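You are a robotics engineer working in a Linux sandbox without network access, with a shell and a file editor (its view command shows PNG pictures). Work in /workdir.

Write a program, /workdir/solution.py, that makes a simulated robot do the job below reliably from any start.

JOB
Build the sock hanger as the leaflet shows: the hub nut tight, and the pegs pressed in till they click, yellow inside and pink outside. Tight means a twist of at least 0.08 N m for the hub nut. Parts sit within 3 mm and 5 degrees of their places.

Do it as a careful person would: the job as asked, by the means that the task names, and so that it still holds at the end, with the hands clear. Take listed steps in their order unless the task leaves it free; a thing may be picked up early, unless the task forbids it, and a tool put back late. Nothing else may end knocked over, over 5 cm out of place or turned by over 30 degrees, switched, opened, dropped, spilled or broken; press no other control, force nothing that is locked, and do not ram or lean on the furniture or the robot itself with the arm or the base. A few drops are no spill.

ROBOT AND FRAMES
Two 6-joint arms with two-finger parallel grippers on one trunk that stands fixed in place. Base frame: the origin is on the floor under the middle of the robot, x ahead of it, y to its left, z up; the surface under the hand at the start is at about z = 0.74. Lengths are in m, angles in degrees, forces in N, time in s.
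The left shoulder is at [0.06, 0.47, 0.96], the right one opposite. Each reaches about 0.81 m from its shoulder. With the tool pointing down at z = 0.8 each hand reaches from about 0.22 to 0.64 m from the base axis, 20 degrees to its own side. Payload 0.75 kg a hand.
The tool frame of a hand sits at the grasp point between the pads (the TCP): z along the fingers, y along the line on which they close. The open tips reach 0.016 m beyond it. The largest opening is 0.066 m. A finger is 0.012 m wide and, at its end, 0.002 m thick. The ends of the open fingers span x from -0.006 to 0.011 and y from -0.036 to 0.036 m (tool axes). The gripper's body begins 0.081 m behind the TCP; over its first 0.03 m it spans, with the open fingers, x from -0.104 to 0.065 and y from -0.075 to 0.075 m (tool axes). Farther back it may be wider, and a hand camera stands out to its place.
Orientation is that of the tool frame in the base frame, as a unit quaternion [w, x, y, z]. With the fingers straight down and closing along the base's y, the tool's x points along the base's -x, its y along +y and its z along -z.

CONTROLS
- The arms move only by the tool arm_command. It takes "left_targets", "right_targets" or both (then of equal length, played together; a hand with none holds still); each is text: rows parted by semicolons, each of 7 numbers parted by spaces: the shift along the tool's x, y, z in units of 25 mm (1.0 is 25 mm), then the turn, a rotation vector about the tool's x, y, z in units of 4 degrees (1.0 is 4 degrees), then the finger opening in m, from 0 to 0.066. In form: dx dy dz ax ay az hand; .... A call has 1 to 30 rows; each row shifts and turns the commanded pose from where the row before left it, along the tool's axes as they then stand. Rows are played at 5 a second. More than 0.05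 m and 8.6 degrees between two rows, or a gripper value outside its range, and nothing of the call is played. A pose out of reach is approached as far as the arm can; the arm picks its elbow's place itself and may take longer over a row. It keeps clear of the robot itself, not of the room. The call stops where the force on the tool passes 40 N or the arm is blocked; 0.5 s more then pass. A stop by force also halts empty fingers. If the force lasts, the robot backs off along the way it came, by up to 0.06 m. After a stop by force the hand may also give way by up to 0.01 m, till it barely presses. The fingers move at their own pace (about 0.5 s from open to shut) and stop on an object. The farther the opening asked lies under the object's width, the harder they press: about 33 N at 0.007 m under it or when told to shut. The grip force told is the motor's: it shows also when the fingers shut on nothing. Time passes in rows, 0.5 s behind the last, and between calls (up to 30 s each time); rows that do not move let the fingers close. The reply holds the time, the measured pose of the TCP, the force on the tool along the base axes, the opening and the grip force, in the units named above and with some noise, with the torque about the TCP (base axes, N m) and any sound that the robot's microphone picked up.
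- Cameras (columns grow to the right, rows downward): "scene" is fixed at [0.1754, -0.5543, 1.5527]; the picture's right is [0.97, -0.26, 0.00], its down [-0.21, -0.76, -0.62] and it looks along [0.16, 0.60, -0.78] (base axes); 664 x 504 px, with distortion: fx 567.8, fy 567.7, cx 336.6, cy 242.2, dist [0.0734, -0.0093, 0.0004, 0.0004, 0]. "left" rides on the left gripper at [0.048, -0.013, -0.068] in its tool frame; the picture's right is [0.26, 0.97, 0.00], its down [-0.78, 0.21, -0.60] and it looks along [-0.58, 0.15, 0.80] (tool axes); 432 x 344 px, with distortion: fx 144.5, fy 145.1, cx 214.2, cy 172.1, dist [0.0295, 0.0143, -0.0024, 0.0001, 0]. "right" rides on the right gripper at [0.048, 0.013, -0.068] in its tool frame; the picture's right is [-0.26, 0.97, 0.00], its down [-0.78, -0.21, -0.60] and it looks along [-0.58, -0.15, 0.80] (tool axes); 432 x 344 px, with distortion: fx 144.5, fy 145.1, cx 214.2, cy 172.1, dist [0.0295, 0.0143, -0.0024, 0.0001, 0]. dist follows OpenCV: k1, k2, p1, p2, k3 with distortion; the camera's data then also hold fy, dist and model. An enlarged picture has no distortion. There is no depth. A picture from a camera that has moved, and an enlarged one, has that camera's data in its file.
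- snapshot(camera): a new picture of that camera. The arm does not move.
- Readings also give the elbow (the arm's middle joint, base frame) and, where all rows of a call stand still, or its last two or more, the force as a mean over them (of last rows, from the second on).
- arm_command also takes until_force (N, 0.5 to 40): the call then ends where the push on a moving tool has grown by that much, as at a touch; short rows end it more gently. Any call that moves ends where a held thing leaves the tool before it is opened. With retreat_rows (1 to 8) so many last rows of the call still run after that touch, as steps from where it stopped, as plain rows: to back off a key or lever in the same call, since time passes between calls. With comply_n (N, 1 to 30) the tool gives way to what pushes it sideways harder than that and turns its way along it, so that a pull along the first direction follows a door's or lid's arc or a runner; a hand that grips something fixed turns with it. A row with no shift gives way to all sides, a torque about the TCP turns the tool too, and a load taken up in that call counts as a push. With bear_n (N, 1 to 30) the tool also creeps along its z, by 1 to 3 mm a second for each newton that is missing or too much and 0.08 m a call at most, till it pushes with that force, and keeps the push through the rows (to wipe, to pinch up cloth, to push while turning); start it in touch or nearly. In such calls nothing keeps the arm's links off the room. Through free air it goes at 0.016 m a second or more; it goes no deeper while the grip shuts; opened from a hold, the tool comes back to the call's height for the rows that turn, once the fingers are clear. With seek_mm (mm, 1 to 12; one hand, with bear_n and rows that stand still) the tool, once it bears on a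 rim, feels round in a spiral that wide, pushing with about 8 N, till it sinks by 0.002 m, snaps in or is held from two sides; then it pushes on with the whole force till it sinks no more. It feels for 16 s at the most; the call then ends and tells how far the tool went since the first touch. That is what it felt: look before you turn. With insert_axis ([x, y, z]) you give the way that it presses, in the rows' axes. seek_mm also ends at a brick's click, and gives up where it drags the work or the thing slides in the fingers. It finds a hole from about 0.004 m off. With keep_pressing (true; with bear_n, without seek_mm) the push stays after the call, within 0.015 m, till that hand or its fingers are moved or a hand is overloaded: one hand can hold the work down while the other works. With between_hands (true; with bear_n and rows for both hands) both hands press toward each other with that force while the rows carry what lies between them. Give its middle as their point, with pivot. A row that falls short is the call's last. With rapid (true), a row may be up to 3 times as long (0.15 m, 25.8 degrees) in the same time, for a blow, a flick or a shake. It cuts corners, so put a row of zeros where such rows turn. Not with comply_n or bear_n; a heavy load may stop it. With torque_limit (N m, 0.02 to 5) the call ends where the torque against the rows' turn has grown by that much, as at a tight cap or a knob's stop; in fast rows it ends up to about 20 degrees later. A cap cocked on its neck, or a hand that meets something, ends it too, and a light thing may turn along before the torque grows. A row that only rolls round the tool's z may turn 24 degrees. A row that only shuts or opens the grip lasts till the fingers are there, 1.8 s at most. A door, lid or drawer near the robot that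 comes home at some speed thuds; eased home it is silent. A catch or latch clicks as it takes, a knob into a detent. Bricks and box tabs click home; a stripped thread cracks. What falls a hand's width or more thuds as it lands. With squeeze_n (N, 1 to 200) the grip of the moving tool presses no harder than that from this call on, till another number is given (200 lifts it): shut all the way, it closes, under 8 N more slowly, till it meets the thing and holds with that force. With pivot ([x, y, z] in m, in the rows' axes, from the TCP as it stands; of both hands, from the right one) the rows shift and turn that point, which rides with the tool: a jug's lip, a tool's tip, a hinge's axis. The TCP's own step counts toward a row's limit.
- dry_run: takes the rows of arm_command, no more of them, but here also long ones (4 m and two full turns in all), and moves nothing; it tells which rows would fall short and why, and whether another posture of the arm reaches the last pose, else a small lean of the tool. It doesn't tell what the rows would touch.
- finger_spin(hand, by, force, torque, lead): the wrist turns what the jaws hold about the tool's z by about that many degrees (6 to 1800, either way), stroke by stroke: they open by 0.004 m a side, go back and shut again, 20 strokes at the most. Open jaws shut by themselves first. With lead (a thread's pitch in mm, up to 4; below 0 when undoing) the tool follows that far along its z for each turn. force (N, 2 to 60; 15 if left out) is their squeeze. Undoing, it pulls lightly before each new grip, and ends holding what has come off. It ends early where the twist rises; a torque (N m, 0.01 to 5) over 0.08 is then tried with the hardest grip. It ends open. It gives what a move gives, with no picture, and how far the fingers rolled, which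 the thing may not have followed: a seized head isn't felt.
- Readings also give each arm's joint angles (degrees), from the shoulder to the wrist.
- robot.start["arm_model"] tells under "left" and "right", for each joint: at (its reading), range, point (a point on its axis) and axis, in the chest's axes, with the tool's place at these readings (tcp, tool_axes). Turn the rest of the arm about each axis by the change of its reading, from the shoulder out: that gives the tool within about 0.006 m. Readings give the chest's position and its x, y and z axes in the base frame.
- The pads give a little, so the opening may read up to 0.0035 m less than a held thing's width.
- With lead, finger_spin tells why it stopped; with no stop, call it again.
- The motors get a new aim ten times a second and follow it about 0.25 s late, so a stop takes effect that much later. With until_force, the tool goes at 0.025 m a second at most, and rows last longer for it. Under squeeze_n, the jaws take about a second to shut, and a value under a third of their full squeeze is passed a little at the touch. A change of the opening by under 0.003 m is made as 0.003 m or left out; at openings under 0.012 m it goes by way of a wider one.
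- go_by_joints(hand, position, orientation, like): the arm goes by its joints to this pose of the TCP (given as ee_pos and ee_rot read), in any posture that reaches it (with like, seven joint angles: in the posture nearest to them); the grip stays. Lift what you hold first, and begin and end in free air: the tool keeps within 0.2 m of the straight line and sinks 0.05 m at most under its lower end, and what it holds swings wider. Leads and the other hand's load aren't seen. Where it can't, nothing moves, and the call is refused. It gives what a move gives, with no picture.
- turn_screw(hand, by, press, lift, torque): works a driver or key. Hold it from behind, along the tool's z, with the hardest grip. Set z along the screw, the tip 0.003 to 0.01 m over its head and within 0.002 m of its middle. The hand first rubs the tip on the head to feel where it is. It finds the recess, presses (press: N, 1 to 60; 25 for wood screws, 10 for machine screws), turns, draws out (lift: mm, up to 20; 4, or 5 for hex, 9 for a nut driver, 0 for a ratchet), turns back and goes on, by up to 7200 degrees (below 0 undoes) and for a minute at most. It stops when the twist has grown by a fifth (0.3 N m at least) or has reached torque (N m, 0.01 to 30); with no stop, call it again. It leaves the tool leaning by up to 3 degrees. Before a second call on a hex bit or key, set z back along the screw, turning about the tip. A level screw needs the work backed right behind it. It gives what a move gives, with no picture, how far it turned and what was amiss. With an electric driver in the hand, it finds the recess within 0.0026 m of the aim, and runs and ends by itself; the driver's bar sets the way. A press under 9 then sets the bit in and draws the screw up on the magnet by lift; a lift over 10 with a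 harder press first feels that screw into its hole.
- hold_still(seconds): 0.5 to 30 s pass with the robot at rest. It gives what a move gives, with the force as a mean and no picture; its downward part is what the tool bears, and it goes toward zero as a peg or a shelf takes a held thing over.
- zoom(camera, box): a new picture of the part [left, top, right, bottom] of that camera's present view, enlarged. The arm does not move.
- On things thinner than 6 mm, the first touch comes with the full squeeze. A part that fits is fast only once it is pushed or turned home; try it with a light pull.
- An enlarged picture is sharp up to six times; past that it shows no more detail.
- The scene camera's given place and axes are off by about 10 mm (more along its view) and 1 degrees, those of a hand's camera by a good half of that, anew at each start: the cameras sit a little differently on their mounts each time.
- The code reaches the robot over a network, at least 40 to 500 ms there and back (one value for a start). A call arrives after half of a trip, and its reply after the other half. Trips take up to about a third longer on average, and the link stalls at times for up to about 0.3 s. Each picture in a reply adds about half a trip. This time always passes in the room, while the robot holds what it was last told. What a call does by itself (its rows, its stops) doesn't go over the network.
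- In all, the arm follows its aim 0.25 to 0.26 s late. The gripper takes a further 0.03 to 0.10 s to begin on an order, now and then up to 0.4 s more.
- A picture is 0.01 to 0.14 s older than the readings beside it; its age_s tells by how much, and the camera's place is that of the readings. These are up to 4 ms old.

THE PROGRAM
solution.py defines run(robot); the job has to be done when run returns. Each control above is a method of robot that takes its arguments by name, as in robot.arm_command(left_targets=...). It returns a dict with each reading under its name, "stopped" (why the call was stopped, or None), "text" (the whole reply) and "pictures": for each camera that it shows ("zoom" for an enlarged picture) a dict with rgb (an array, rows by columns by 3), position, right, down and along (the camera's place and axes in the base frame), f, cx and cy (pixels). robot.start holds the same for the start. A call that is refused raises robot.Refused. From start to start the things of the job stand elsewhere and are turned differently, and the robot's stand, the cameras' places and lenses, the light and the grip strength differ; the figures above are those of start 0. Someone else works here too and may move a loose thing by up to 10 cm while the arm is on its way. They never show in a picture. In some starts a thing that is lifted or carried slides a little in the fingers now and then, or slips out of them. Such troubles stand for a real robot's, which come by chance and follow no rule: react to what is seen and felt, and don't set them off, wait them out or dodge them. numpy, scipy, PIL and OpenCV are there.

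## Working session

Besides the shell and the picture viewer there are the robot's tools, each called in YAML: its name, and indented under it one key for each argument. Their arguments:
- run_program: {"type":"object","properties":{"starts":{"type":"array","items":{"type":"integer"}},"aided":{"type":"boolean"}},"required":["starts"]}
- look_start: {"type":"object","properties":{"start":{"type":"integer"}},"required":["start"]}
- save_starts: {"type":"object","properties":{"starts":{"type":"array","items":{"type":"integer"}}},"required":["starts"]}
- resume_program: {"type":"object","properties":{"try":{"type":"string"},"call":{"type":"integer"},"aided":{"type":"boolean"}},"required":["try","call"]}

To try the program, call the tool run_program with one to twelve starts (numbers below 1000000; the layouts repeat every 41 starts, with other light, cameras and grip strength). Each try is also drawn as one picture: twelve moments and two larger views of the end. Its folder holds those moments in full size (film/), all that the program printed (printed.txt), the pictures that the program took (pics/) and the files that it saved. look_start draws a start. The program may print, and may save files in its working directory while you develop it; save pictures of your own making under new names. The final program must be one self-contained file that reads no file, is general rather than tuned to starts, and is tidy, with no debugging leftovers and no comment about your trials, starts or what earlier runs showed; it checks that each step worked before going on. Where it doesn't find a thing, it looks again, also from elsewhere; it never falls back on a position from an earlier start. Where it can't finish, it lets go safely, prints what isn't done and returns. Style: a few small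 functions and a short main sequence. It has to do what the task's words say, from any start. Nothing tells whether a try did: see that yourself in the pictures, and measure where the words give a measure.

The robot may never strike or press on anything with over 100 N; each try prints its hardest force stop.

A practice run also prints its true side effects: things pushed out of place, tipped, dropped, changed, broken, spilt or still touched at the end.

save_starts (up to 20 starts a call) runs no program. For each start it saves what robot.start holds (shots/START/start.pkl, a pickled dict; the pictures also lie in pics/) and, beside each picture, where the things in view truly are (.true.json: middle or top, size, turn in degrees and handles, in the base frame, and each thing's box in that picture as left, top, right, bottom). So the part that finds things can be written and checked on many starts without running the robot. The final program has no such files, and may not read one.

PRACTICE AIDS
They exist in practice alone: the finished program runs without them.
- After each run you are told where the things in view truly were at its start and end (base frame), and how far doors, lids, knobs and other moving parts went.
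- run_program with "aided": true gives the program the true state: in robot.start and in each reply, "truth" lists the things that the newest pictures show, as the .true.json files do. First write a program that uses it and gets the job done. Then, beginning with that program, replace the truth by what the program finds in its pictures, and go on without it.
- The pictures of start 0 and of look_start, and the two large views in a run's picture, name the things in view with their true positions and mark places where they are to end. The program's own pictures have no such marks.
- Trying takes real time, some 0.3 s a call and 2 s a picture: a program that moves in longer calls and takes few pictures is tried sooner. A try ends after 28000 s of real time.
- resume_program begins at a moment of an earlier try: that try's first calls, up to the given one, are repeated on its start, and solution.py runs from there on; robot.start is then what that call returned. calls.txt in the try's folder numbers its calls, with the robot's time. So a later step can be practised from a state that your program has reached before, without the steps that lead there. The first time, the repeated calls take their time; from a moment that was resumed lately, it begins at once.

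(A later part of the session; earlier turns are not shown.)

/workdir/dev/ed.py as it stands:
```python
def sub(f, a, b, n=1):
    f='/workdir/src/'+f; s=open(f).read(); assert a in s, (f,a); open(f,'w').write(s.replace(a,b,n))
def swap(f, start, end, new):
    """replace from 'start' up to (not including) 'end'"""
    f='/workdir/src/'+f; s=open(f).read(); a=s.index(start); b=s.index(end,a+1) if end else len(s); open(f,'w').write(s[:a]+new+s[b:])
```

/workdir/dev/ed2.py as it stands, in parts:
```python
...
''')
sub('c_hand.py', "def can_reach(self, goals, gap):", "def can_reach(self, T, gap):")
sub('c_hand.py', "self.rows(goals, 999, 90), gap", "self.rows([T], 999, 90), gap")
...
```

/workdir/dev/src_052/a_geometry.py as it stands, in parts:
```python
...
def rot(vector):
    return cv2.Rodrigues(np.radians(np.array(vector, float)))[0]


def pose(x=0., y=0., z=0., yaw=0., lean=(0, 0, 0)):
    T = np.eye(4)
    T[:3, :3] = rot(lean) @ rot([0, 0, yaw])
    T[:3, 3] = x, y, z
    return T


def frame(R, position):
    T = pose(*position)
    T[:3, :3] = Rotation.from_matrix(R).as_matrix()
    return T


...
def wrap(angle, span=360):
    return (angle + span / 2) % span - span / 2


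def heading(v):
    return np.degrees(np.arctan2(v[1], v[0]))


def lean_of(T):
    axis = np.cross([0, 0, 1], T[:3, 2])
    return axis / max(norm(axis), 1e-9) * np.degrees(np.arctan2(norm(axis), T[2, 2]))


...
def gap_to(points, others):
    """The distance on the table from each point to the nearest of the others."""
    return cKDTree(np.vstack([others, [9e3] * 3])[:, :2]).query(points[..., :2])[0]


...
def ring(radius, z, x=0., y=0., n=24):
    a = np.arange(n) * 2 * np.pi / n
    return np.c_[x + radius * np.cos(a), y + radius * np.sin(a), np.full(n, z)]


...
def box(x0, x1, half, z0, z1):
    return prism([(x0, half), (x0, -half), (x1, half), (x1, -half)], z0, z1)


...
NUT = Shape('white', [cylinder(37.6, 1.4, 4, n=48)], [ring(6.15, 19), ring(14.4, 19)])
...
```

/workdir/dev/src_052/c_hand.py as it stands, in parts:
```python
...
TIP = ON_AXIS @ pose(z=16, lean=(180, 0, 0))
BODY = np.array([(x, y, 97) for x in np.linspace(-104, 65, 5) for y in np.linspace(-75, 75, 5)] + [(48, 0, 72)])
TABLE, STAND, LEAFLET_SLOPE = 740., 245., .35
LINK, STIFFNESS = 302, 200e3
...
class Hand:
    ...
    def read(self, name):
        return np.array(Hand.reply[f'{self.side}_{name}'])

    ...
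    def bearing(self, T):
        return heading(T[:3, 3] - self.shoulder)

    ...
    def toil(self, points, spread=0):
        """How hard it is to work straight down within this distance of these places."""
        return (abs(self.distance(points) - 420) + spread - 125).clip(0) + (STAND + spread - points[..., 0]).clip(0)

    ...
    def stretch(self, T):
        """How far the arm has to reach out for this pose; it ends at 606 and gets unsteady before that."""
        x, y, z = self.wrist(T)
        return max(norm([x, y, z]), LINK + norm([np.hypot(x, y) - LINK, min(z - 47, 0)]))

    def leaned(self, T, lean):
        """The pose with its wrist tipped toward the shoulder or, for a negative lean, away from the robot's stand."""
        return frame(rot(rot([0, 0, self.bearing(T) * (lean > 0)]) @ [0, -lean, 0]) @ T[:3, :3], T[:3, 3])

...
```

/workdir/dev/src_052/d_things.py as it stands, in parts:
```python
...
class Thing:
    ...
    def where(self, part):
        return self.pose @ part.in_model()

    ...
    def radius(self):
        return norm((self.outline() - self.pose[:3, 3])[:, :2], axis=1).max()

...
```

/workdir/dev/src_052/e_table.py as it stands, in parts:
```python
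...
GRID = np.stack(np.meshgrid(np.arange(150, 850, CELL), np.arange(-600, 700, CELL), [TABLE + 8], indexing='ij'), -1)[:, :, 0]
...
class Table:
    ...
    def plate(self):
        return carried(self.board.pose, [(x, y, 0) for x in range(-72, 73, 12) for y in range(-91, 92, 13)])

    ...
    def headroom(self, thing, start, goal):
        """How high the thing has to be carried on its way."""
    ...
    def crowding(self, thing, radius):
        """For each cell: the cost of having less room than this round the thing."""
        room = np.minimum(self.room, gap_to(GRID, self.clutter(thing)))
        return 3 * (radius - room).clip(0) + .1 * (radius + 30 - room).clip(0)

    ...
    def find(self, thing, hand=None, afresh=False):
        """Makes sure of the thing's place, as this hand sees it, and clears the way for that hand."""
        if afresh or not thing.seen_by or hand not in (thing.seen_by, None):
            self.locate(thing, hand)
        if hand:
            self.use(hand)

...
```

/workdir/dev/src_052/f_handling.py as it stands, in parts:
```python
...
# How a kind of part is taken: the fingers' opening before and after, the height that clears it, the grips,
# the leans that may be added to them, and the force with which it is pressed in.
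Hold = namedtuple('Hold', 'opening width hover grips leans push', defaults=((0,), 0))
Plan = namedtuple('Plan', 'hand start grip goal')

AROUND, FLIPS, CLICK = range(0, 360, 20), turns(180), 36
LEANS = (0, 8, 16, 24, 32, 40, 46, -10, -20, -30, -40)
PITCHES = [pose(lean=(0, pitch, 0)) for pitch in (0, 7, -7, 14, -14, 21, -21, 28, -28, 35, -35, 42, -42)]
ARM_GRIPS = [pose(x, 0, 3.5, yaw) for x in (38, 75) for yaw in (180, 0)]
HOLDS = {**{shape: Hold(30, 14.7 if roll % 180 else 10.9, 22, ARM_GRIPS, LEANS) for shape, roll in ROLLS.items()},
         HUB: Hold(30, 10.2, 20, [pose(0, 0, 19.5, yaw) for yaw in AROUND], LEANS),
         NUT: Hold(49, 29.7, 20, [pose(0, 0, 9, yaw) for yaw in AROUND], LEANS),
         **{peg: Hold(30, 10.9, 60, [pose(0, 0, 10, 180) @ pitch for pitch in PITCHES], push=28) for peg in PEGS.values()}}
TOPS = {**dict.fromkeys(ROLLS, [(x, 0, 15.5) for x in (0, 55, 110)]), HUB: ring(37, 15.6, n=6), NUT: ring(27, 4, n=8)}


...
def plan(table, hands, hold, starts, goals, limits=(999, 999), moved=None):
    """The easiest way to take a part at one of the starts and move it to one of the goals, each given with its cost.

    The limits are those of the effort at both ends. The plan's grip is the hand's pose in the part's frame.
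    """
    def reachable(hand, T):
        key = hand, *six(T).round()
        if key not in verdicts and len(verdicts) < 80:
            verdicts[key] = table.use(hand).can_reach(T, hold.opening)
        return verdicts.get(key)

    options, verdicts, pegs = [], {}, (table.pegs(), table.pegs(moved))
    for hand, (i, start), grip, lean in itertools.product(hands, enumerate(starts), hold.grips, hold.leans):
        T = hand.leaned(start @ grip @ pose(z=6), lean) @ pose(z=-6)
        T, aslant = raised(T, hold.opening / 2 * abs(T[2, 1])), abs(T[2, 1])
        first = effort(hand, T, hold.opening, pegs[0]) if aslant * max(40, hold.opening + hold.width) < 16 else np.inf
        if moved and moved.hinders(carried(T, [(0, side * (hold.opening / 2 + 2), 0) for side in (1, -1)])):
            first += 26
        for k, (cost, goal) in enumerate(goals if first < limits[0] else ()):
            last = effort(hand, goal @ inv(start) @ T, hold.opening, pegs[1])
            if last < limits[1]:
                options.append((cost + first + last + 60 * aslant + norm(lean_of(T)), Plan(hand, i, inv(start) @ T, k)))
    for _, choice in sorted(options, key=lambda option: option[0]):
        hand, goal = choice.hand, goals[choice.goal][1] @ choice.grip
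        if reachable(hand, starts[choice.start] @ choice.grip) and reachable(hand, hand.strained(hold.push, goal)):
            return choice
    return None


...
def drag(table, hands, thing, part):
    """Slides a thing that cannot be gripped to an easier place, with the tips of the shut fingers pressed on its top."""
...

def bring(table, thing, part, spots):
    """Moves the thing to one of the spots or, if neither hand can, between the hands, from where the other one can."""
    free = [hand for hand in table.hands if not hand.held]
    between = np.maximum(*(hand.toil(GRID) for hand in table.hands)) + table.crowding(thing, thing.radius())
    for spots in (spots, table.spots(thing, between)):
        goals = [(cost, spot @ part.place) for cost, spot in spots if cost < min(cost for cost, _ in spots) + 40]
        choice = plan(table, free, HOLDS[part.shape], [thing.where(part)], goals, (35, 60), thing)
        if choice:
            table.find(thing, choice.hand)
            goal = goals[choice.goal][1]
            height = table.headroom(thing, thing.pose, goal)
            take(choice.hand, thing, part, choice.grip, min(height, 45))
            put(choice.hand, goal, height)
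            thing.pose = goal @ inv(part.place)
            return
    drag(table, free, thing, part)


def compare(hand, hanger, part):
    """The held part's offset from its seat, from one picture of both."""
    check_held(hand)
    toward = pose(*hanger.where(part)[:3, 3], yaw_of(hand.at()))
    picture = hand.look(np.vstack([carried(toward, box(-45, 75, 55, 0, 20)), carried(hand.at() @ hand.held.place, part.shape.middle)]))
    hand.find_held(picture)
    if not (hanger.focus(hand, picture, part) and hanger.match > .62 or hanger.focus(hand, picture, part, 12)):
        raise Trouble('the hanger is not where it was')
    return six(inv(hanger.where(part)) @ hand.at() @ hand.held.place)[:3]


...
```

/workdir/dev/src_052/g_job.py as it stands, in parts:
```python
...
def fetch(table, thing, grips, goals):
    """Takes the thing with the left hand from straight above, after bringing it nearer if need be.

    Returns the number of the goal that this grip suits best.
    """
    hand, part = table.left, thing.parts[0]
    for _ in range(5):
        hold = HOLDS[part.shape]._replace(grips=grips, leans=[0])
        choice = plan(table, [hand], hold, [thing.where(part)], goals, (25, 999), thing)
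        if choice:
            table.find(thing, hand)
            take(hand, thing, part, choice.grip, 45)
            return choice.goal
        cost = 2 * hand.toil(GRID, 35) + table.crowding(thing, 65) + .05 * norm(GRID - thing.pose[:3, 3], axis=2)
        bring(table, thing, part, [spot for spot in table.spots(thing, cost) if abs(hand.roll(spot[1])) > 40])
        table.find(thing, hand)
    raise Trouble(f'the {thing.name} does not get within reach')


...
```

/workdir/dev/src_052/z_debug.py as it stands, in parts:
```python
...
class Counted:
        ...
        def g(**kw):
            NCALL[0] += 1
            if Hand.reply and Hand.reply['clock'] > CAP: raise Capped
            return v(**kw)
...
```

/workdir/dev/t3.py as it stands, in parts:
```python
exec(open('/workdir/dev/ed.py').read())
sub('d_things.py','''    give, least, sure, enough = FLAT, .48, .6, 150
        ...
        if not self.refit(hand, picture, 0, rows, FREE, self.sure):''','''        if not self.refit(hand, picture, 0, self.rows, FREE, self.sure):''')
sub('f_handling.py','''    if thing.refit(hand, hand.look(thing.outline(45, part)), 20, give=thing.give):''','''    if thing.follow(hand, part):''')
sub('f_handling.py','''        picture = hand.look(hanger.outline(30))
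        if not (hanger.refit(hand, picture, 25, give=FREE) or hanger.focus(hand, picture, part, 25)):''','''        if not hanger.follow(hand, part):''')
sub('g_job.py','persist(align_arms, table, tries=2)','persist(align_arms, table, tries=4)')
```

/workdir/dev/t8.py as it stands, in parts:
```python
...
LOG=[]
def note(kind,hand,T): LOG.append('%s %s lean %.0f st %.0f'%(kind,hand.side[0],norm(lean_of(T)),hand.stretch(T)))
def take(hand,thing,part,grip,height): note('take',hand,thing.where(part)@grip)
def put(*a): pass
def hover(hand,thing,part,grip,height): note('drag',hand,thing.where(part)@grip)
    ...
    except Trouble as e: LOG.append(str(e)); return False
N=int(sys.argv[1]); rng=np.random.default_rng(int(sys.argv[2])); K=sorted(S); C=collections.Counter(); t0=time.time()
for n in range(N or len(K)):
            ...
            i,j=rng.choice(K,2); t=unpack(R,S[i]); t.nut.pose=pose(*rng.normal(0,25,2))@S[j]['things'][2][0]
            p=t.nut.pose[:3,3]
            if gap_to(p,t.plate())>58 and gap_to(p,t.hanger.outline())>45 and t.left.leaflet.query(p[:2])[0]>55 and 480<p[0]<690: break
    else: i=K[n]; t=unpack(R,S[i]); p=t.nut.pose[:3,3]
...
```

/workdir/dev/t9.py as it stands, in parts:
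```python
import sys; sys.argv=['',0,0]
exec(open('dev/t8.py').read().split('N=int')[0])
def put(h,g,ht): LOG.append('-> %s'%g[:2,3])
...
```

View /workdir/dev/a.png

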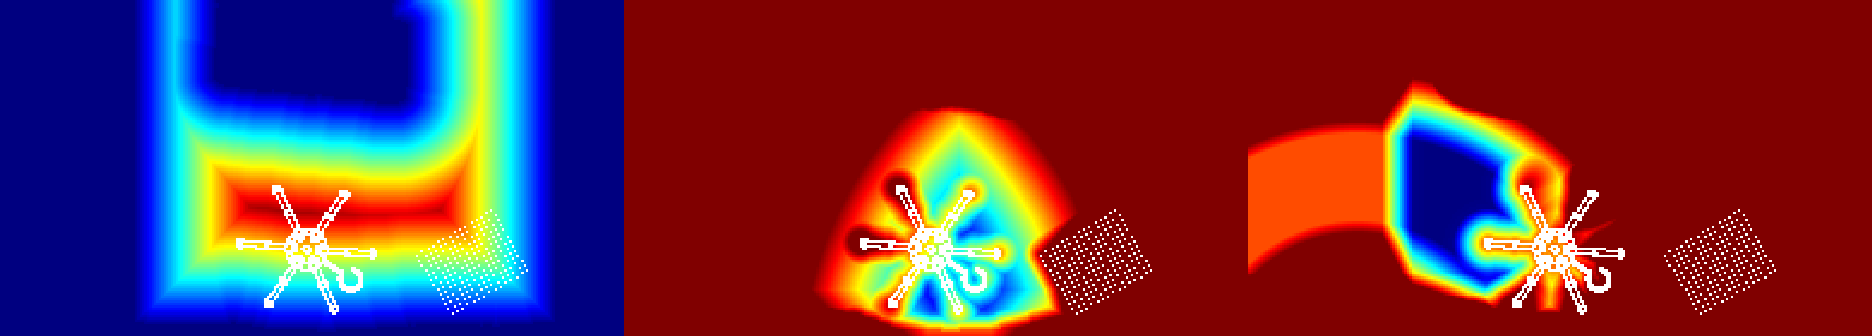

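```bash
cd /workdir; python - <<'EOF'
exec(open('/workdir/dev/ed.py').read())
sub('c_hand.py',"""BODY = np.array([(x, y, 97) for x in np.linspace(-104, 65, 5) for y in np.linspace(-75, 75, 5)] + [(48, 0, 72)])
""","""RAIL = [(x, y, 95) for x in (-30, 0, 30) for y in range(-75, 76, 25)]
BODY = np.vstack([RAIL, box(-104, -65, 30, 97, 97), box(42, 62, 20, 76, 92)])
""")
sub('c_hand.py','''    def leaned(self, T, lean):
        """The pose with its wrist tipped toward the shoulder or, for a negative lean, away from the robot's stand."""
        return frame(rot(rot([0, 0, self.bearing(T) * (lean > 0)]) @ [0, -lean, 0]) @ T[:3, :3], T[:3, 3])''',
'''    def leaned(self, T, lean, swerve=0):
        """The pose with its wrist tipped toward the shoulder or, for a negative lean, away from the robot's stand."""
        return frame(rot(rot([0, 0, self.bearing(T) * (lean > 0) + swerve]) @ [0, -lean, 0]) @ T[:3, :3], T[:3, 3])''')
sub('f_handling.py',"""# the leans that may be added to them, and the force with which it is pressed in.
Hold = namedtuple('Hold', 'opening width hover grips leans push', defaults=((0,), 0))
""","""# the leans that may be added to them, each with its swerve to the side, and the force with which it is pressed in.
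UPRIGHT = [(0, 0)]
Hold = namedtuple('Hold', 'opening width hover grips leans push', defaults=(UPRIGHT, 0))
""")
sub('f_handling.py',"""LEANS = (0, 8, 16, 24, 32, 40, 46, -10, -20, -30, -40)
""","""LEANS = [(lean, 0) for lean in (0, 8, 12, 16, 20, 24, 32, 40, 46, -10, -20, -30, -40)]
LEANS += itertools.product((16, 22, 28, 36, 44), (-40, -20, 20, 40))
""")
sub('f_handling.py',"NUT: ring(27, 4, n=8)}","\n        NUT: np.vstack([ring(27, 4, n=8), ring(10, 19, n=4)])}")
sub('f_handling.py',"HUB: ring(37, 15.6, n=6), \n","HUB: ring(37, 15.6, n=6),\n")
sub('f_handling.py',"for hand, (i, start), grip, lean in","for hand, (i, start), grip, (lean, swerve) in")
sub('f_handling.py',"pose(z=6), lean) @","pose(z=6), lean, swerve) @")
sub('f_handling.py',"""                options.append((cost + first + last + 60 * aslant + norm(lean_of(T)), Plan(hand, i, inv(start) @ T, k)))
""","""                posture = 60 * aslant + norm(lean_of(T)) + abs(swerve) / 2
                options.append((cost + first + last + posture, Plan(hand, i, inv(start) @ T, k)))
""")
sub('g_job.py',"leans=[0])","leans=UPRIGHT)")
swap('f_handling.py','def bring(','def compare(','''def bring(table, thing, part, spots):
    """Moves the thing to one of the spots or, if neither hand can, between the hands, from where the other one can."""
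    free = [hand for hand in table.hands if not hand.held]
    between = np.maximum(*(hand.toil(GRID) for hand in table.hands)) + (STAND + 45 - GRID[..., 0]).clip(0)
    handover = table.spots(thing, between + table.crowding(thing, thing.radius()))
    there = norm((min(handover, key=lambda spot: spot[0])[1] - thing.pose)[:2, 3]) < 30
    for spots, limits in ((spots, (35, 60)), (spots, (90, 90)) if there else (handover, (35, 60))):
        goals = [(cost, spot @ part.place) for cost, spot in spots if cost < min(cost for cost, _ in spots) + 40]
        choice = plan(table, free, HOLDS[part.shape], [thing.where(part)], goals, limits, thing)
        if choice:
            table.find(thing, choice.hand)
            goal = goals[choice.goal][1]
            height = table.headroom(thing, thing.pose, goal)
            take(choice.hand, thing, part, choice.grip, min(height, 45))
            put(choice.hand, goal, height)
            thing.pose = goal @ inv(part.place)
            return
    drag(table, free, thing, part)


''')
s=open('dev/t8.py').read()
s=s.replace("def put(*a): pass","def put(h,g,ht): LOG.append('-> %s'%g[:2,3].round())")
s=s.replace("            p=t.nut.pose[:3,3]\n","            p=t.nut.pose[:3,3]; t.hanger.pose=pose(*rng.normal(0,12,2))@t.hanger.pose@pose(yaw=rng.uniform(0,360))\n")
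s=s.replace("480<p[0]<690","LOW<p[0]<690 and (not NEAR or gap_to(p,t.plate())<130)").replace("N=int(sys.argv[1]);","import os; LOW=int(os.environ.get('LOW',480)); NEAR=os.environ.get('NEAR'); N=int(sys.argv[1]);")
s=s.replace("def note(kind,hand,T): LOG.append('%s %s lean %.0f st %.0f'%(kind,hand.side[0],norm(lean_of(T)),hand.stretch(T)))","def note(kind,hand,T): LOG.append('%s %s lean %.0f/%.0f st %.0f'%(kind,hand.side[0],norm(lean_of(T)),wrap(heading(-T[:2,2])-hand.bearing(T))*(norm(lean_of(T))>1),hand.stretch(T)))")
open('dev/t8.py','w').write(s)
EOF
(python dev/t8.py 0 0 > /tmp/a0.txt &  NEAR=1 python dev/t8.py 80 2 > /tmp/a1.txt; wait); cat /tmp/a0.txt /tmp/a1.txt
```

```text
0 [237.8 -55.8] board [ 345.5 -234.5] 116 ok ['take l lean 0/-0 st 562']
1 [ 559.2 -327.2] board [ 344.9 -363.9] 145 ok ['take r lean 8/0 st 500', '-> [380.   0.]', 'take l lean 0/-0 st 573']
2 [582.8 -83. ] board [ 449.1 -166.2] 65 ok ['take r lean 36/40 st 573', '-> [360. -10.]', 'take l lean 0/-0 st 574']
3 [273.6 -48.2] board [ 301.1 -235.7] 73 ok ['take l lean 0/-0 st 569']
4 [ 615.7 -210.1] board [ 383.5 -261.6] 156 ok ['take r lean 20/0 st 555', '-> [315. -50.]', 'take l lean 8/0 st 555', '-> [410. 260.]', 'take l lean 0/-0 st 421']
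5 [581.2 -89.3] board [ 412.7 -157.3] 96 ok ['take r lean 24/0 st 566', '-> [290. -25.]', 'take l lean 0/-0 st 544']
6 [ 464.7 -175.5] board [ 530.7 -353.9] 82 ok ['take r lean 0/0 st 512', '-> [290. -30.]', 'take l lean 0/-0 st 560']
7 [544.1 133.1] board [ 444.6 -235.3] 287 ok ['take l lean 12/0 st 560', '-> [415. 105.]', 'take l lean 0/-0 st 520']
8 [280.6 -60.2] board [ 370.  -330.4] 192 ok ['take l lean 12/0 st 551', '-> [425. 290.]', 'take l lean 0/-0 st 427']
9 [477.3 -25.6] board [ 367.2 -211.5] 125 ok ['take r lean 16/0 st 556', '-> [325.  35.]', 'take l lean 0/-0 st 509']
10 [611.9 -26.2] board [ 532.4 -221.5] 118 ok ['take r lean 46/0 st 581', '-> [315. -10.]', 'take l lean 0/-0 st 550']
11 [328.    9.5] board [ 340. -154.] 72 ok ['take l lean 0/-0 st 531']
12 [ 636.2 -263.8] board [ 301.1 -285.2] 236 ok ['take r lean 16/0 st 559', '-> [390. -65.]', 'take l lean 24/0 st 556', '-> [445. 225.]', 'take l lean 0/-0 st 466']
13 [503.2 -12.4] board [ 490.9 -207.7] 80 ok ['take r lean 24/0 st 558', '-> [375.  70.]', 'take l lean 0/-0 st 514']
14 [ 515.9 -426. ] board [ 302.2 -274.8] 172 ok ['take r lean 0/0 st 472', '-> [290. -20.]', 'take l lean 0/-0 st 548']
15 [492.2   8.5] board [ 401.3 -208.9] 120 ok ['take l lean 24/0 st 560', '-> [345.  50.]', 'take l lean 0/-0 st 516']
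16 [310.5  12.7] board [ 378.3 -220.5] 143 ok ['take l lean 0/-0 st 525']
17 [ 555.2 -175.4] board [ 378.6 -369.5] 150 ok ['take r lean 8/0 st 559', '-> [290.  15.]', 'take l lean 0/-0 st 514']
18 [ 416.2 -440.9] board [ 442.1 -246.7] 82 ok ['take r lean 0/0 st 379', '-> [305.  25.]', 'take l lean 0/-0 st 508']
19 [ 568.8 -259.5] board [ 355.8 -299.9] 110 ok ['take r lean 16/0 st 506', '-> [355.  55.]', 'take l lean 0/-0 st 517']
20 [ 667.8 -159. ] board [ 357.3 -209.5] 243 ok ['take r lean 46/0 st 556', '-> [370.  65.]', 'take l lean 0/-0 st 508']
21 [557.  -19.4] board [ 387.3 -279.5] 199 ok ['take r lean 40/-0 st 552', '-> [340.  45.]', 'take l lean 0/-0 st 520']
22 [625.6 135.2] board [ 480.4 -274.9] 320 ok ['take l lean 32/0 st 554', '-> [465. 160.]', 'take l lean 0/-0 st 507']
23 [ 584.4 -152. ] board [ 412.6 -204.4] 104 ok ['take r lean 20/0 st 554', '-> [345.  50.]', 'take l lean 0/-0 st 515']
24 [400.2 118.4] board [ 334.7 -364. ] 377 ok ['take l lean 0/-0 st 501']
25 [379.9 202. ] board [ 483.7 -179.1] 303 ok ['take l lean 0/-0 st 432']
26 [579.5 -67.5] board [385.7  -0.9] 122 ok ['take r lean 32/0 st 568', '-> [255.  45.]', 'take l lean 0/-0 st 482']
27 [261.8   5.4] board [ 487.2 -103.1] 169 ok ['take l lean 0/-0 st 510']
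28 [521.3 -87.3] board [ 362.3 -204.8] 87 ok ['take r lean 16/0 st 552', '-> [290. -50.]', 'take l lean 0/-0 st 573']
29 [ 607.5 -464.1] board [ 389.4 -256.3] 186 ok ['take r lean 8/0 st 518', '-> [330.  40.]', 'take l lean 0/-0 st 519']
30 [ 515.8 -137.2] board [ 282.2 -229.1] 168 ok ['take r lean 0/0 st 561', '-> [295. -45.]', 'take l lean 0/-0 st 567']
35 [ 435.8 -104.6] board [ 281.7 -181.5] 90 ok ['take r lean 0/0 st 534', '-> [280.  10.]', 'take l lean 0/-0 st 513']
36 [ 586.9 -133. ] board [ 382.6 -259. ] 124 ok ['take r lean 20/0 st 558', '-> [290. -35.]', 'take l lean 0/-0 st 551']
39 [ 544.4 -139.7] board [ 357.5 -208.7] 123 ok ['take r lean 12/0 st 550', '-> [280.  10.]', 'take l lean 0/-0 st 512']
Counter({'ok': 34}) 41 s
Counter({'ok': 80}) 91 s
```

```bash
cd /workdir; ls; ls src dev runs | head -150; wc -l src/*.py; cat build.sh
```

```text
build.sh
dev
pics
runs
shots
solution.py
src
start0
dev:
Varm.pkl
Vhub.pkl
Vpeg.pkl
a.png
arm1.pkl
arm2.pkl
arm3.pkl
b.png
c1.py
c2.py
chk.py
col.py
e1.py
e10.py
e11.py
e12.py
e2.py
e20.py
e21.py
e22.py
e23.py
e3.py
e4.py
e5.py
e6.py
e7.py
e8.py
e9.py
ed.py
ed1.py
ed2.py
ed3.py
fd.py
fl.py
hub1.pkl
hub2.pkl
hub3.pkl
j1.py
k1.py
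k2.py
k20.pkl
k20.png
k21.pkl
k21.png
k3.py
k4.pkl
k4.png
k4.py
l1.py
l2.py
l3.py
lay.py
lay2.py
lay3.py
lib0.py
lint.py
log.py
m0.png
m1.png
m12.png
m18.png
m6.png
maps.py
mont.py
n1.py
n2.py
o.py
p1.py
p2.py
p3.py
p4.py
pl.py
probe.py
q1.py
q2.py
q3.py
q4.py
r100.png
r181.png
r237.png
res.py
rob.py
rooms.py
s1.py
s2.py
sk.py
slide.py
src_033
src_034b
src_035
src_041
src_044
src_046
src_050
src_052
t.py
t1.py
t2.py
t3.py
t4.py
t5.py
t6.py
t7.py
t8.py
t9.py
tmp.py
trk.py
v.py
view.py
vis.py
w.py
x1.py
x2.py
x3.py
x4.py
x5.py

runs:
002_start1
004_start16
005_start16
006_start16
007_start16
008_start20
008_start21
008_start4
009_start20
010_start16
010_start20
011_start20
011_start4
012_start20
013_start0
014_start16
015_start16
016_start16
017_start16
018_start16
019_start16
020_start16
021_start16
022_start26
023_start16
024_start16
025_start16
026_start16
027_start16
028_start16
029_start1
  198 src/a_geometry.py
  170 src/b_vision.py
  249 src/c_hand.py
  243 src/d_things.py
  180 src/e_table.py
  217 src/f_handling.py
  380 src/g_job.py
   71 src/z_debug.py
 1708 total
#!/bin/sh
# usage: build.sh [experiment]   (no argument: the final program)
if [ -z "$1" ]; then cat src/[a-y]_*.py > solution.py; else cat src/[a-y]_*.py $1 src/z_debug.py > solution.py; fi
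```

```bash
cd /workdir; cat src/a_geometry.py src/b_vision.py
```

```text
"""Builds the sock hanger: arms on the hub's pins, the nut on top, then the yellow and the pink pegs.

Lengths are in mm and angles in degrees; a pose is a 4x4 matrix. Parts are found by fitting their
edges in the hand cameras' pictures, and a held part is steered by what one picture shows of it
and of its seat.
"""
import itertools
from collections import namedtuple

import cv2
import numpy as np
from numpy.linalg import inv, norm
from scipy.ndimage import binary_fill_holes, gaussian_filter1d
from scipy.spatial import ConvexHull, cKDTree
from scipy.spatial.transform import Rotation


class Trouble(Exception):
    """A step did not work out."""


# ---------------------------------------------------------------- poses

NOTHING = np.zeros((0, 3))


def rot(vector):
    return cv2.Rodrigues(np.radians(np.array(vector, float)))[0]


def pose(x=0., y=0., z=0., yaw=0., lean=(0, 0, 0)):
    T = np.eye(4)
    T[:3, :3] = rot(lean) @ rot([0, 0, yaw])
    T[:3, 3] = x, y, z
    return T


def frame(R, position):
    T = pose(*position)
    T[:3, :3] = Rotation.from_matrix(R).as_matrix()
    return T


def carried(T, points):
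    return np.asarray(points) @ T[:3, :3].T + T[:3, 3]


def six(T):
    """Shift and rotation vector of a pose."""
    return np.r_[T[:3, 3], np.degrees(Rotation.from_matrix(T[:3, :3]).as_rotvec())]


def wrap(angle, span=360):
    return (angle + span / 2) % span - span / 2


def heading(v):
    return np.degrees(np.arctan2(v[1], v[0]))


def lean_of(T):
    axis = np.cross([0, 0, 1], T[:3, 2])
    return axis / max(norm(axis), 1e-9) * np.degrees(np.arctan2(norm(axis), T[2, 2]))


def yaw_of(T):
    return heading(rot(-lean_of(T)) @ T[:3, 0])


def level(T):
    return pose(*T[:3, 3], yaw_of(T))


def raised(T, height):
    return pose(z=height) @ T


def gap_to(points, others):
    """The distance on the table from each point to the nearest of the others."""
    return cKDTree(np.vstack([others, [9e3] * 3])[:, :2]).query(points[..., :2])[0]


# ---------------------------------------------------------------- shapes

def ring(radius, z, x=0., y=0., n=24):
    a = np.arange(n) * 2 * np.pi / n
    return np.c_[x + radius * np.cos(a), y + radius * np.sin(a), np.full(n, z)]


def cylinder(radius, z0, z1, x=0., n=24):
    return np.vstack([ring(radius, z0, x, n=n), ring(radius, z1, x, n=n)])


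def prism(corners, z0, z1):
    return np.array([(x, y, z) for x, y in corners for z in (z0, z1)], float)


def box(x0, x1, half, z0, z1):
    return prism([(x0, half), (x0, -half), (x1, half), (x1, -half)], z0, z1)


def rod(a, b, radius, z):
    section = ring(radius, 0, n=12)[:, [2, 0, 1]] @ rot([0, 0, heading(np.subtract(b, a))]).T
    return np.vstack([section + (*a, z), section + (*b, z)])


class Shape:
    """Convex solids and flat loops of one colour, with points spaced along their edges."""

    def __init__(self, colour, solids, loops=()):
        self.colour, self.solids = colour, [np.array(s, float) for s in solids]
        self.corners = np.vstack(self.solids)
        self.middle = (self.corners.min(0) + self.corners.max(0)) / 2
        self.radius = norm(self.corners - self.middle, axis=1).max()
        self.planes, lines, up = [], [], np.array([0, 0, 1.])
        for k, solid in enumerate(self.solids):
            hull = ConvexHull(solid)
            self.planes.append(np.unique(hull.equations.round(5), axis=0))
            for i, (corners, neighbours) in enumerate(zip(hull.simplices, hull.neighbors)):
                for j, other in enumerate(neighbours):
                    n1, n2 = hull.equations[i, :3], hull.equations[other, :3]
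                    if other > i and n1 @ n2 < .9999:
                        lines.append((*solid[np.delete(corners, j)], n1, n2, k))
        lines += [(a, b, up, up, -1) for loop in loops for a, b in zip(loop, np.roll(loop, 1, 0))]
        rows = []
        for a, b, n1, n2, k in lines:
            n = max(1, round(norm(b - a) / 1.5))
            rows += [[*(a + t * (b - a)), *(b - a) / norm(b - a), *n1, *n2, k] for t in (np.arange(n) + .5) / n]
        rows = np.array(rows)
        for k, planes in enumerate(self.planes):
            inside = (rows[:, :3] @ planes[:, :3].T + planes[:, 3]).max(1) < .05
            rows = rows[~inside | (rows[:, 12] == k) | (rows[:, 12] < 0)]
        self.points, self.tangents, self.n1, self.n2 = np.split(rows[:, :12], 4, 1)
        self.crease = ((self.n1 * self.n2).sum(1) < .8) | (rows[:, 12] < 0)

    def hides(self, points, eye, margin):
        rays, hidden = eye - points, np.zeros(len(points), bool)
        near = norm(np.cross(rays, self.middle - points), axis=1) < (self.radius + 1) * norm(rays, axis=1)
        for planes in self.planes if near.any() else ():
            rate = rays[near] @ planes[:, :3].T
            t = (margin - points[near] @ planes[:, :3].T - planes[:, 3]) / np.where(abs(rate) < 1e-9, 1e-9, rate)
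            hidden[near] |= np.where(rate < 0, t, 0).max(1).clip(0) < np.where(rate >= 0, t, 1).min(1).clip(None, 1)
        return hidden

    def visible(self, T, others):
        """The edge points that a camera sees; all poses are in the camera's frame."""
        eye = inv(T)[:3, 3]
        front1, front2 = (((eye - self.points) * n).sum(1) > 0 for n in (self.n1, self.n2))
        seen = np.flatnonzero((self.crease & (front1 | front2)) | (front1 != front2))
        seen = seen[~self.hides(self.points[seen], eye, -.15)]
        for shape, place in others:
            seen = seen[~shape.hides(carried(inv(place) @ T, self.points[seen]), inv(place)[:3, 3], .7)]
        return seen


def finger(y, heights):
    """Points of a finger with its pad at y, in the hand frame: origin between the tips, z toward the wrist, x toward the camera."""
    return np.array([(x, y + np.copysign(out * z, y), z) for z in heights for x, out in (
        (5.1 + .275 * z, .128), (5.1 + .192 * z, .433), (0, .433), (-5.1 - .345 * z, .09), (-5.1 - .345 * z, .433))])


def fingers(gap, length):
    return Shape('dark', [finger(side * abs(gap) / 2, (.01, length)) for side in (1., -1.)])


WEDGE = prism([(42.85, 0), (40.35, 12.65), (31.2, 3.25), (31.2, -3.25), (40.35, -12.65)], 3, 15.6)
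HOOK = [(43, 0), (87, 0)] + [carried(pose(112, 0, 0, a), [22, 0, 0])[:2] for a in range(-150, 130, 38)]
SEATS = [pose(yaw=30 + 60 * k) @ pose(28) for k in range(6)]
HUB = Shape('white', [cylinder(43, 0, 3, n=48), cylinder(7.9, 3, 15.8), cylinder(5.9, 15.8, 29.3)]
            + [rod(a, b, 3.3, 3) for a, b in zip(HOOK, HOOK[1:])]
            + [carried(pose(yaw=60 * k), WEDGE) for k in range(6)]
            + [carried(seat, cylinder(3.5, 3, 13.9)) for seat in SEATS])
HOLES = {'yellow': pose(55, 0, 17.3), 'pink': pose(110, 0, 17.3)}
ARM = Shape('teal', [cylinder(8.4, 3.7, 15.5), cylinder(8.7, 0, 15.5, 55), cylinder(8.7, 0, 15.5, 110),
                     box(0, 19.5, 5.85, 3.7, 15.5), box(18.5, 110, 5.85, 0, 15.5)],
            [ring(3.8, 15.5), ring(4.7, 15.5, 55), ring(4.7, 15.5, 110), prism([(19, -5), (19, 5)], 15.5, 15.5)[::2]])
ROLLS = {ARM: 0, **{Shape('teal', [carried(pose(z=z, lean=(roll, 0, 0)) @ pose(z=-7.75), solid) for solid in ARM.solids], loops): roll
                    for roll, z, loops in ((90, 8.7, ()), (-90, 8.7, ()),
                                           (180, 7.75, [ring(3.8, 11.8), ring(3.5, 15.5, 55), ring(3.5, 15.5, 110)]))}}
NUT = Shape('white', [cylinder(37.6, 1.4, 4, n=48)], [ring(6.15, 19), ring(14.4, 19)])
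PEG_LEVELS = [box(-x, x, 6, z, z) for x, z in ((8.9, 4.8), (6.1, 32.5), (6.5, 48.5), (3.5, 62.4))]
PEGS = {colour: Shape(colour, [cylinder(9, 0, 4.8), np.vstack(PEG_LEVELS[:2]), np.vstack(PEG_LEVELS[1:])]) for colour in HOLES}
SLOTS = [pose(x, y) for x in (-50, 0, 50) for y in (-69, -23, 23, 69)]
BOARD_TOP, NUT_HOME = 17.6, 15.6
PLATE = Shape('wood', [box(-72, 72, 91, 0, BOARD_TOP)], [ring(3.5, BOARD_TOP, *slot[:2, 3]) for slot in SLOTS])


class Part:
    """A shape placed in a model or on a parent part. give weighs how firmly its six freedoms are tied to its home."""

    def __init__(self, shape, home=np.eye(4), give=None, parent=None):
        self.shape, self.home, self.give, self.parent = shape, home, give, parent
        self.place, self.match, self.fast = home, 0., False

    def in_model(self):
        return self.parent.place @ self.place if self.parent else self.place


# ---------------------------------------------------------------- pictures

TINTS = 'teal', 'yellow', 'pink'


def read(image, at):
    at = at.clip(-9, 9999).astype(np.float32)
    return cv2.remap(image.astype(np.float32, copy=False), at[..., 0], at[..., 1], cv2.INTER_LINEAR, borderMode=cv2.BORDER_REPLICATE)


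class Picture:
    """A picture without distortion, with its colours sorted against that of the wooden table."""

    def __init__(self, data, eye, wood):
        self.eye, self.f, self.centre = eye, data['f'], np.array([data['cx'], data['cy']])
        self.image = cv2.GaussianBlur(data['rgb'].astype(np.float32), (0, 0), .7)
        self.size = np.array(self.image.shape[1::-1])
        log = np.log(cv2.GaussianBlur(self.image, (0, 0), .8) + 8)
        a, b, bright = log[..., 1] - log[..., 0], log[..., 2] - log[..., 1], self.image.max(2)
        if wood is None:
            brown = (a > -.55) & (a < -.17) & (b > -.55) & (b < -.17) & (bright > 70)
            wood = (np.median(a[brown]), np.median(b[brown])) if brown.mean() > .02 else (-.3, -.36)
        self.wood, a, b = wood, a - wood[0], b - wood[1]
        teal = a > .47
        dark = (bright < 100) & ~teal & (a + b > .2) & (a > .05)
        pink, yellow = (b - a > .3) & (a < .08), (b < -.25) & ~teal
        self.masks = dict(teal=teal, dark=dark, white=(a + b > .3) & (a > .12) & ~teal & ~dark,
                          pink=pink, yellow=yellow, peg=pink | yellow)
        self.tints = cv2.GaussianBlur(np.dstack([self.masks[colour] for colour in TINTS]).astype(np.float32), (0, 0), .8)

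    def pixels(self, points):
        return self.centre + self.f * points[..., :2] / np.maximum(points[..., 2:], 1)

    def sample(self, image, points, outside=0.):
        """The image's values where these points of the base frame appear."""
        at = self.pixels(carried(inv(self.eye), points)).clip(-9, 9999).astype(np.float32)
        return cv2.remap(image.astype(np.float32), at[..., 0], at[..., 1], cv2.INTER_LINEAR, borderValue=outside)

    def outline(self, placed, shrink=1):
        out = np.zeros(self.size[::-1] // shrink, np.uint8)
        for shape, T in placed:
            for solid in shape.solids:
                corners = ((self.pixels(carried(T, solid)) + .5) / shrink - .5).clip(-2000, 2000)
                cv2.fillConvexPoly(out, cv2.convexHull((corners * 8).astype(np.int32)), 1, shift=3)
        return out

    def share(self, colour, shape, T):
        """How much of the outline of a shape that is placed in the base frame has this colour."""
        body = self.outline([(shape, inv(self.eye) @ T)]) > 0
        return self.masks[colour][body].sum() / (body.sum() + 1)

    def normals(self, points, tangents):
        at = self.pixels(points)
        along = self.pixels(points + .1 * tangents) - at
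        return at, along[:, ::-1] * (-1, 1) / (norm(along, axis=1)[:, None] + 1e-12)

    def rims(self, placed, seen):
        """For each model point on the rim of a coloured patch: its colour's number, signed by the side it lies on."""
        out = []
        bodies = [self.outline([(shape, T) for shape, T in placed if shape.colour == colour]) for colour in TINTS]
        for (shape, T), i in zip(placed, seen):
            out.append(np.zeros(len(i), int))
            if shape.colour in TINTS and len(i):
                k = TINTS.index(shape.colour)
                at, normal = self.normals(carried(T, shape.points[i]), shape.tangents[i] @ T[:3, :3].T)
                sides = read(bodies[k], at[:, None] + normal[:, None] * [[-2], [2]])
                out[-1] = (k + 1) * (sides[:, 0] - sides[:, 1]).round().astype(int)
        return out

    def edges(self, points, tangents, rims, reach):
        """For each model point: its normal in the picture, the nearest edge along that, and the edge's weight."""
        at, normal = self.normals(points, tangents)
        steps = np.arange(-reach - 2, reach + 2.1, .5)
        grid = at[:, None] + steps[:, None] * normal[:, None]
        profile = sum(read(self.image, grid + side * normal[:, None, ::-1] * (1, -1)) for side in (-1, 0, 1)) / 3
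        slope, steps = norm(profile[:, 2:] - profile[:, :-2], axis=2), steps[2:-2]
        before, peak, after = slope[:, :-2], slope[:, 1:-1], slope[:, 2:]
        score = ((peak > before) & (peak >= after) & (peak > 4)) * np.sqrt(peak.clip(0, 60)) * np.exp(-.75 * (steps / reach) ** 2)
        tint = read(self.tints, grid)[np.arange(len(at)), :, abs(rims) - 1] * np.sign(rims)[:, None]
        score *= 1 + 4 * (tint[:, :-4] - tint[:, 4:]).clip(0)
        best = np.arange(len(at)), score.argmax(1)
        before, peak, after, found = before[best], peak[best], after[best], score[best] > 0
        offset = steps[best[1]] + .25 * (before - after) / np.minimum(before - 2 * peak + after, -1e-6)
        return normal, (at * normal).sum(1) + np.where(found, offset, 0), found * peak.clip(0, 30) / 30 * np.where(rims, 2, 1)

    def shows(self, points):
        at = self.pixels(points)
        return (at > 2).all(1) & (at < self.size - 3).all(1) & (points[:, 2] > 10)


def search(picture, parts, guesses, reach, blockers, shrink=3):
    """Slides the model's outline over the patches of its colours. Returns the poses, the best first."""
    parts = [part for part in parts if part.shape is not PLATE]
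    colours = {'peg' if part.shape.colour in PEGS else part.shape.colour for part in parts}
    field = np.any([picture.masks[colour] for colour in colours], 0) * 2. - 1
    if 'dark' not in colours:
        field[picture.masks['dark'] | (picture.outline(blockers) > 0)] = 0
    w, h = picture.size // shrink
    field = cv2.resize(field[:h * shrink, :w * shrink].astype(np.float32), (int(w), int(h)), interpolation=cv2.INTER_AREA)
    centre, found = np.mean([carried(part.in_model(), part.shape.middle) for part in parts], 0), []
    for T in guesses:
        T, scale = T.copy(), picture.f / max(carried(T, centre)[2], 20) / shrink
        for span in (int(reach * scale) + 1, max(2, int(reach * scale / 3))):
            body = picture.outline([(part.shape, T @ part.in_model()) for part in parts], shrink).astype(np.float32)
            template = body - 2 * cv2.GaussianBlur(body, (0, 0), 3 * scale) * (1 - body)
            _, score, _, (u, v) = cv2.minMaxLoc(cv2.matchTemplate(np.pad(field, span), template, cv2.TM_CCORR))
            middle = carried(T, centre)
            ray = middle / middle[2] + np.array([u - span, v - span, 0]) * shrink / picture.f
            T[:3, 3] += ray * (middle @ T[:3, 2]) / (ray @ T[:3, 2]) - middle
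        found.append((score / (norm(template) + 1), T))
    return [T for _, T in sorted(found, key=lambda entry: -entry[0])]


def track(picture, parts, T, blockers, give, rest, enough):
    """Fits the model's edges to the picture's. Returns its pose, the share of edges that match, and the parts' places."""
    def in_model():
        return [place if k < 0 else places[k] @ place for k, place in zip(parents, places)]

    places, parents = [part.place for part in parts], np.array([parts.index(part.parent) if part.parent else -1 for part in parts])
    ties = np.concatenate([np.zeros(6) + give] + [part.give or [1e6] * 6 for part in parts])
    for turn, reach in enumerate((14, 10, 8, 6, 5, 3, 2, 2)):
        placed = [(part.shape, T @ P) for part, P in zip(parts, in_model())]
        if turn % 2 == 0:
            seen = [shape.visible(P, placed[:k] + placed[k + 1:] + blockers) for k, (shape, P) in enumerate(placed)]
            seen = [i[picture.shows(carried(P, shape.points[i]))] for i, (shape, P) in zip(seen, placed)]
            rims = np.concatenate(picture.rims(placed, seen))
        owner = np.repeat(np.arange(len(parts)), [len(i) for i in seen])
        if len(owner) < 20:
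            return T, 0., places, [0.] * len(parts)
        own = [part.shape.points[i] for part, i in zip(parts, seen)]
        normal, target, strength = picture.edges(
            np.vstack([carried(P, points) for (_, P), points in zip(placed, own)]),
            np.vstack([shape.tangents[i] @ P[:3, :3].T for (shape, P), i in zip(placed, seen)]), rims, reach)
        for step in range(4):
            model = np.vstack([carried(P, points) for P, points in zip(in_model(), own)])
            X = carried(T, model)
            error = target - (picture.pixels(X) * normal).sum(1)
            weight = strength / (1 + (4 * error / reach) ** 2) ** (2 if step else 1)
            pull = picture.f / X[:, 2:] * np.c_[normal, -(normal * X[:, :2]).sum(1) / X[:, 2]] @ T[:3, :3]
            J = np.zeros((len(X), len(ties)))
            J[:, :6] = np.c_[pull, np.radians(np.cross(model, pull))]
            strain = [six(inv(T) @ rest)] + [np.zeros(6)] * len(parts)
            for k, (part, P) in enumerate(zip(parts, in_model())):
                if part.give:
                    rides = (owner == k) | (parents[owner] == k)
                    local = pull[rides] @ P[:3, :3]
                    J[rides, 6 * k + 6:6 * k + 12] = np.c_[local, np.radians(np.cross(carried(inv(P), model[rides]), local))]
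                    strain[k + 1] = six(inv(places[k]) @ part.home)
            damping = np.tile([1, 1, 1, .3, .3, .3], len(parts) + 1) * reach / 2
            change = np.linalg.solve(J.T @ (J * weight[:, None]) + np.diag(ties + damping),
                                     J.T @ (weight * error) + ties * np.concatenate(strain))
            T, *places = [P @ pose(*d[:3], lean=d[3:]) for P, d in zip([T] + places, change.reshape(-1, 6))]
    good = (abs(error) < 1) & (strength > 0)
    return T, good.sum() / max(enough, len(good)), places, [good[owner == k].mean() if len(i) > 30 else np.nan for k, i in enumerate(seen)]


def fit(picture, parts, guesses, blockers=(), reach=0, give=0, rest=None, enough=0):
    """The model's pose in the base frame and how well it matches; loose parts get their new places."""
    view = inv(picture.eye)
    blockers, starts = [(shape, view @ T) for shape, T in blockers], [view @ T for T in guesses]
    if reach:
        scaled = [frame(T[:3, :3], T[:3, 3] * scale) for T in starts for scale in (.92, 1, 1.08)]
        starts = starts[:1] + search(picture, parts, scaled, reach, blockers)[:3 if len(guesses) == 1 else 5]
    fits = [track(picture, parts, T, blockers, give, T if rest is None else view @ rest, enough) for T in starts]
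    T, match, places, matches = max(fits, key=lambda result: result[1])
    for part, place, part.match in zip(parts, places, matches):
        part.place = place
    return picture.eye @ T, match
```

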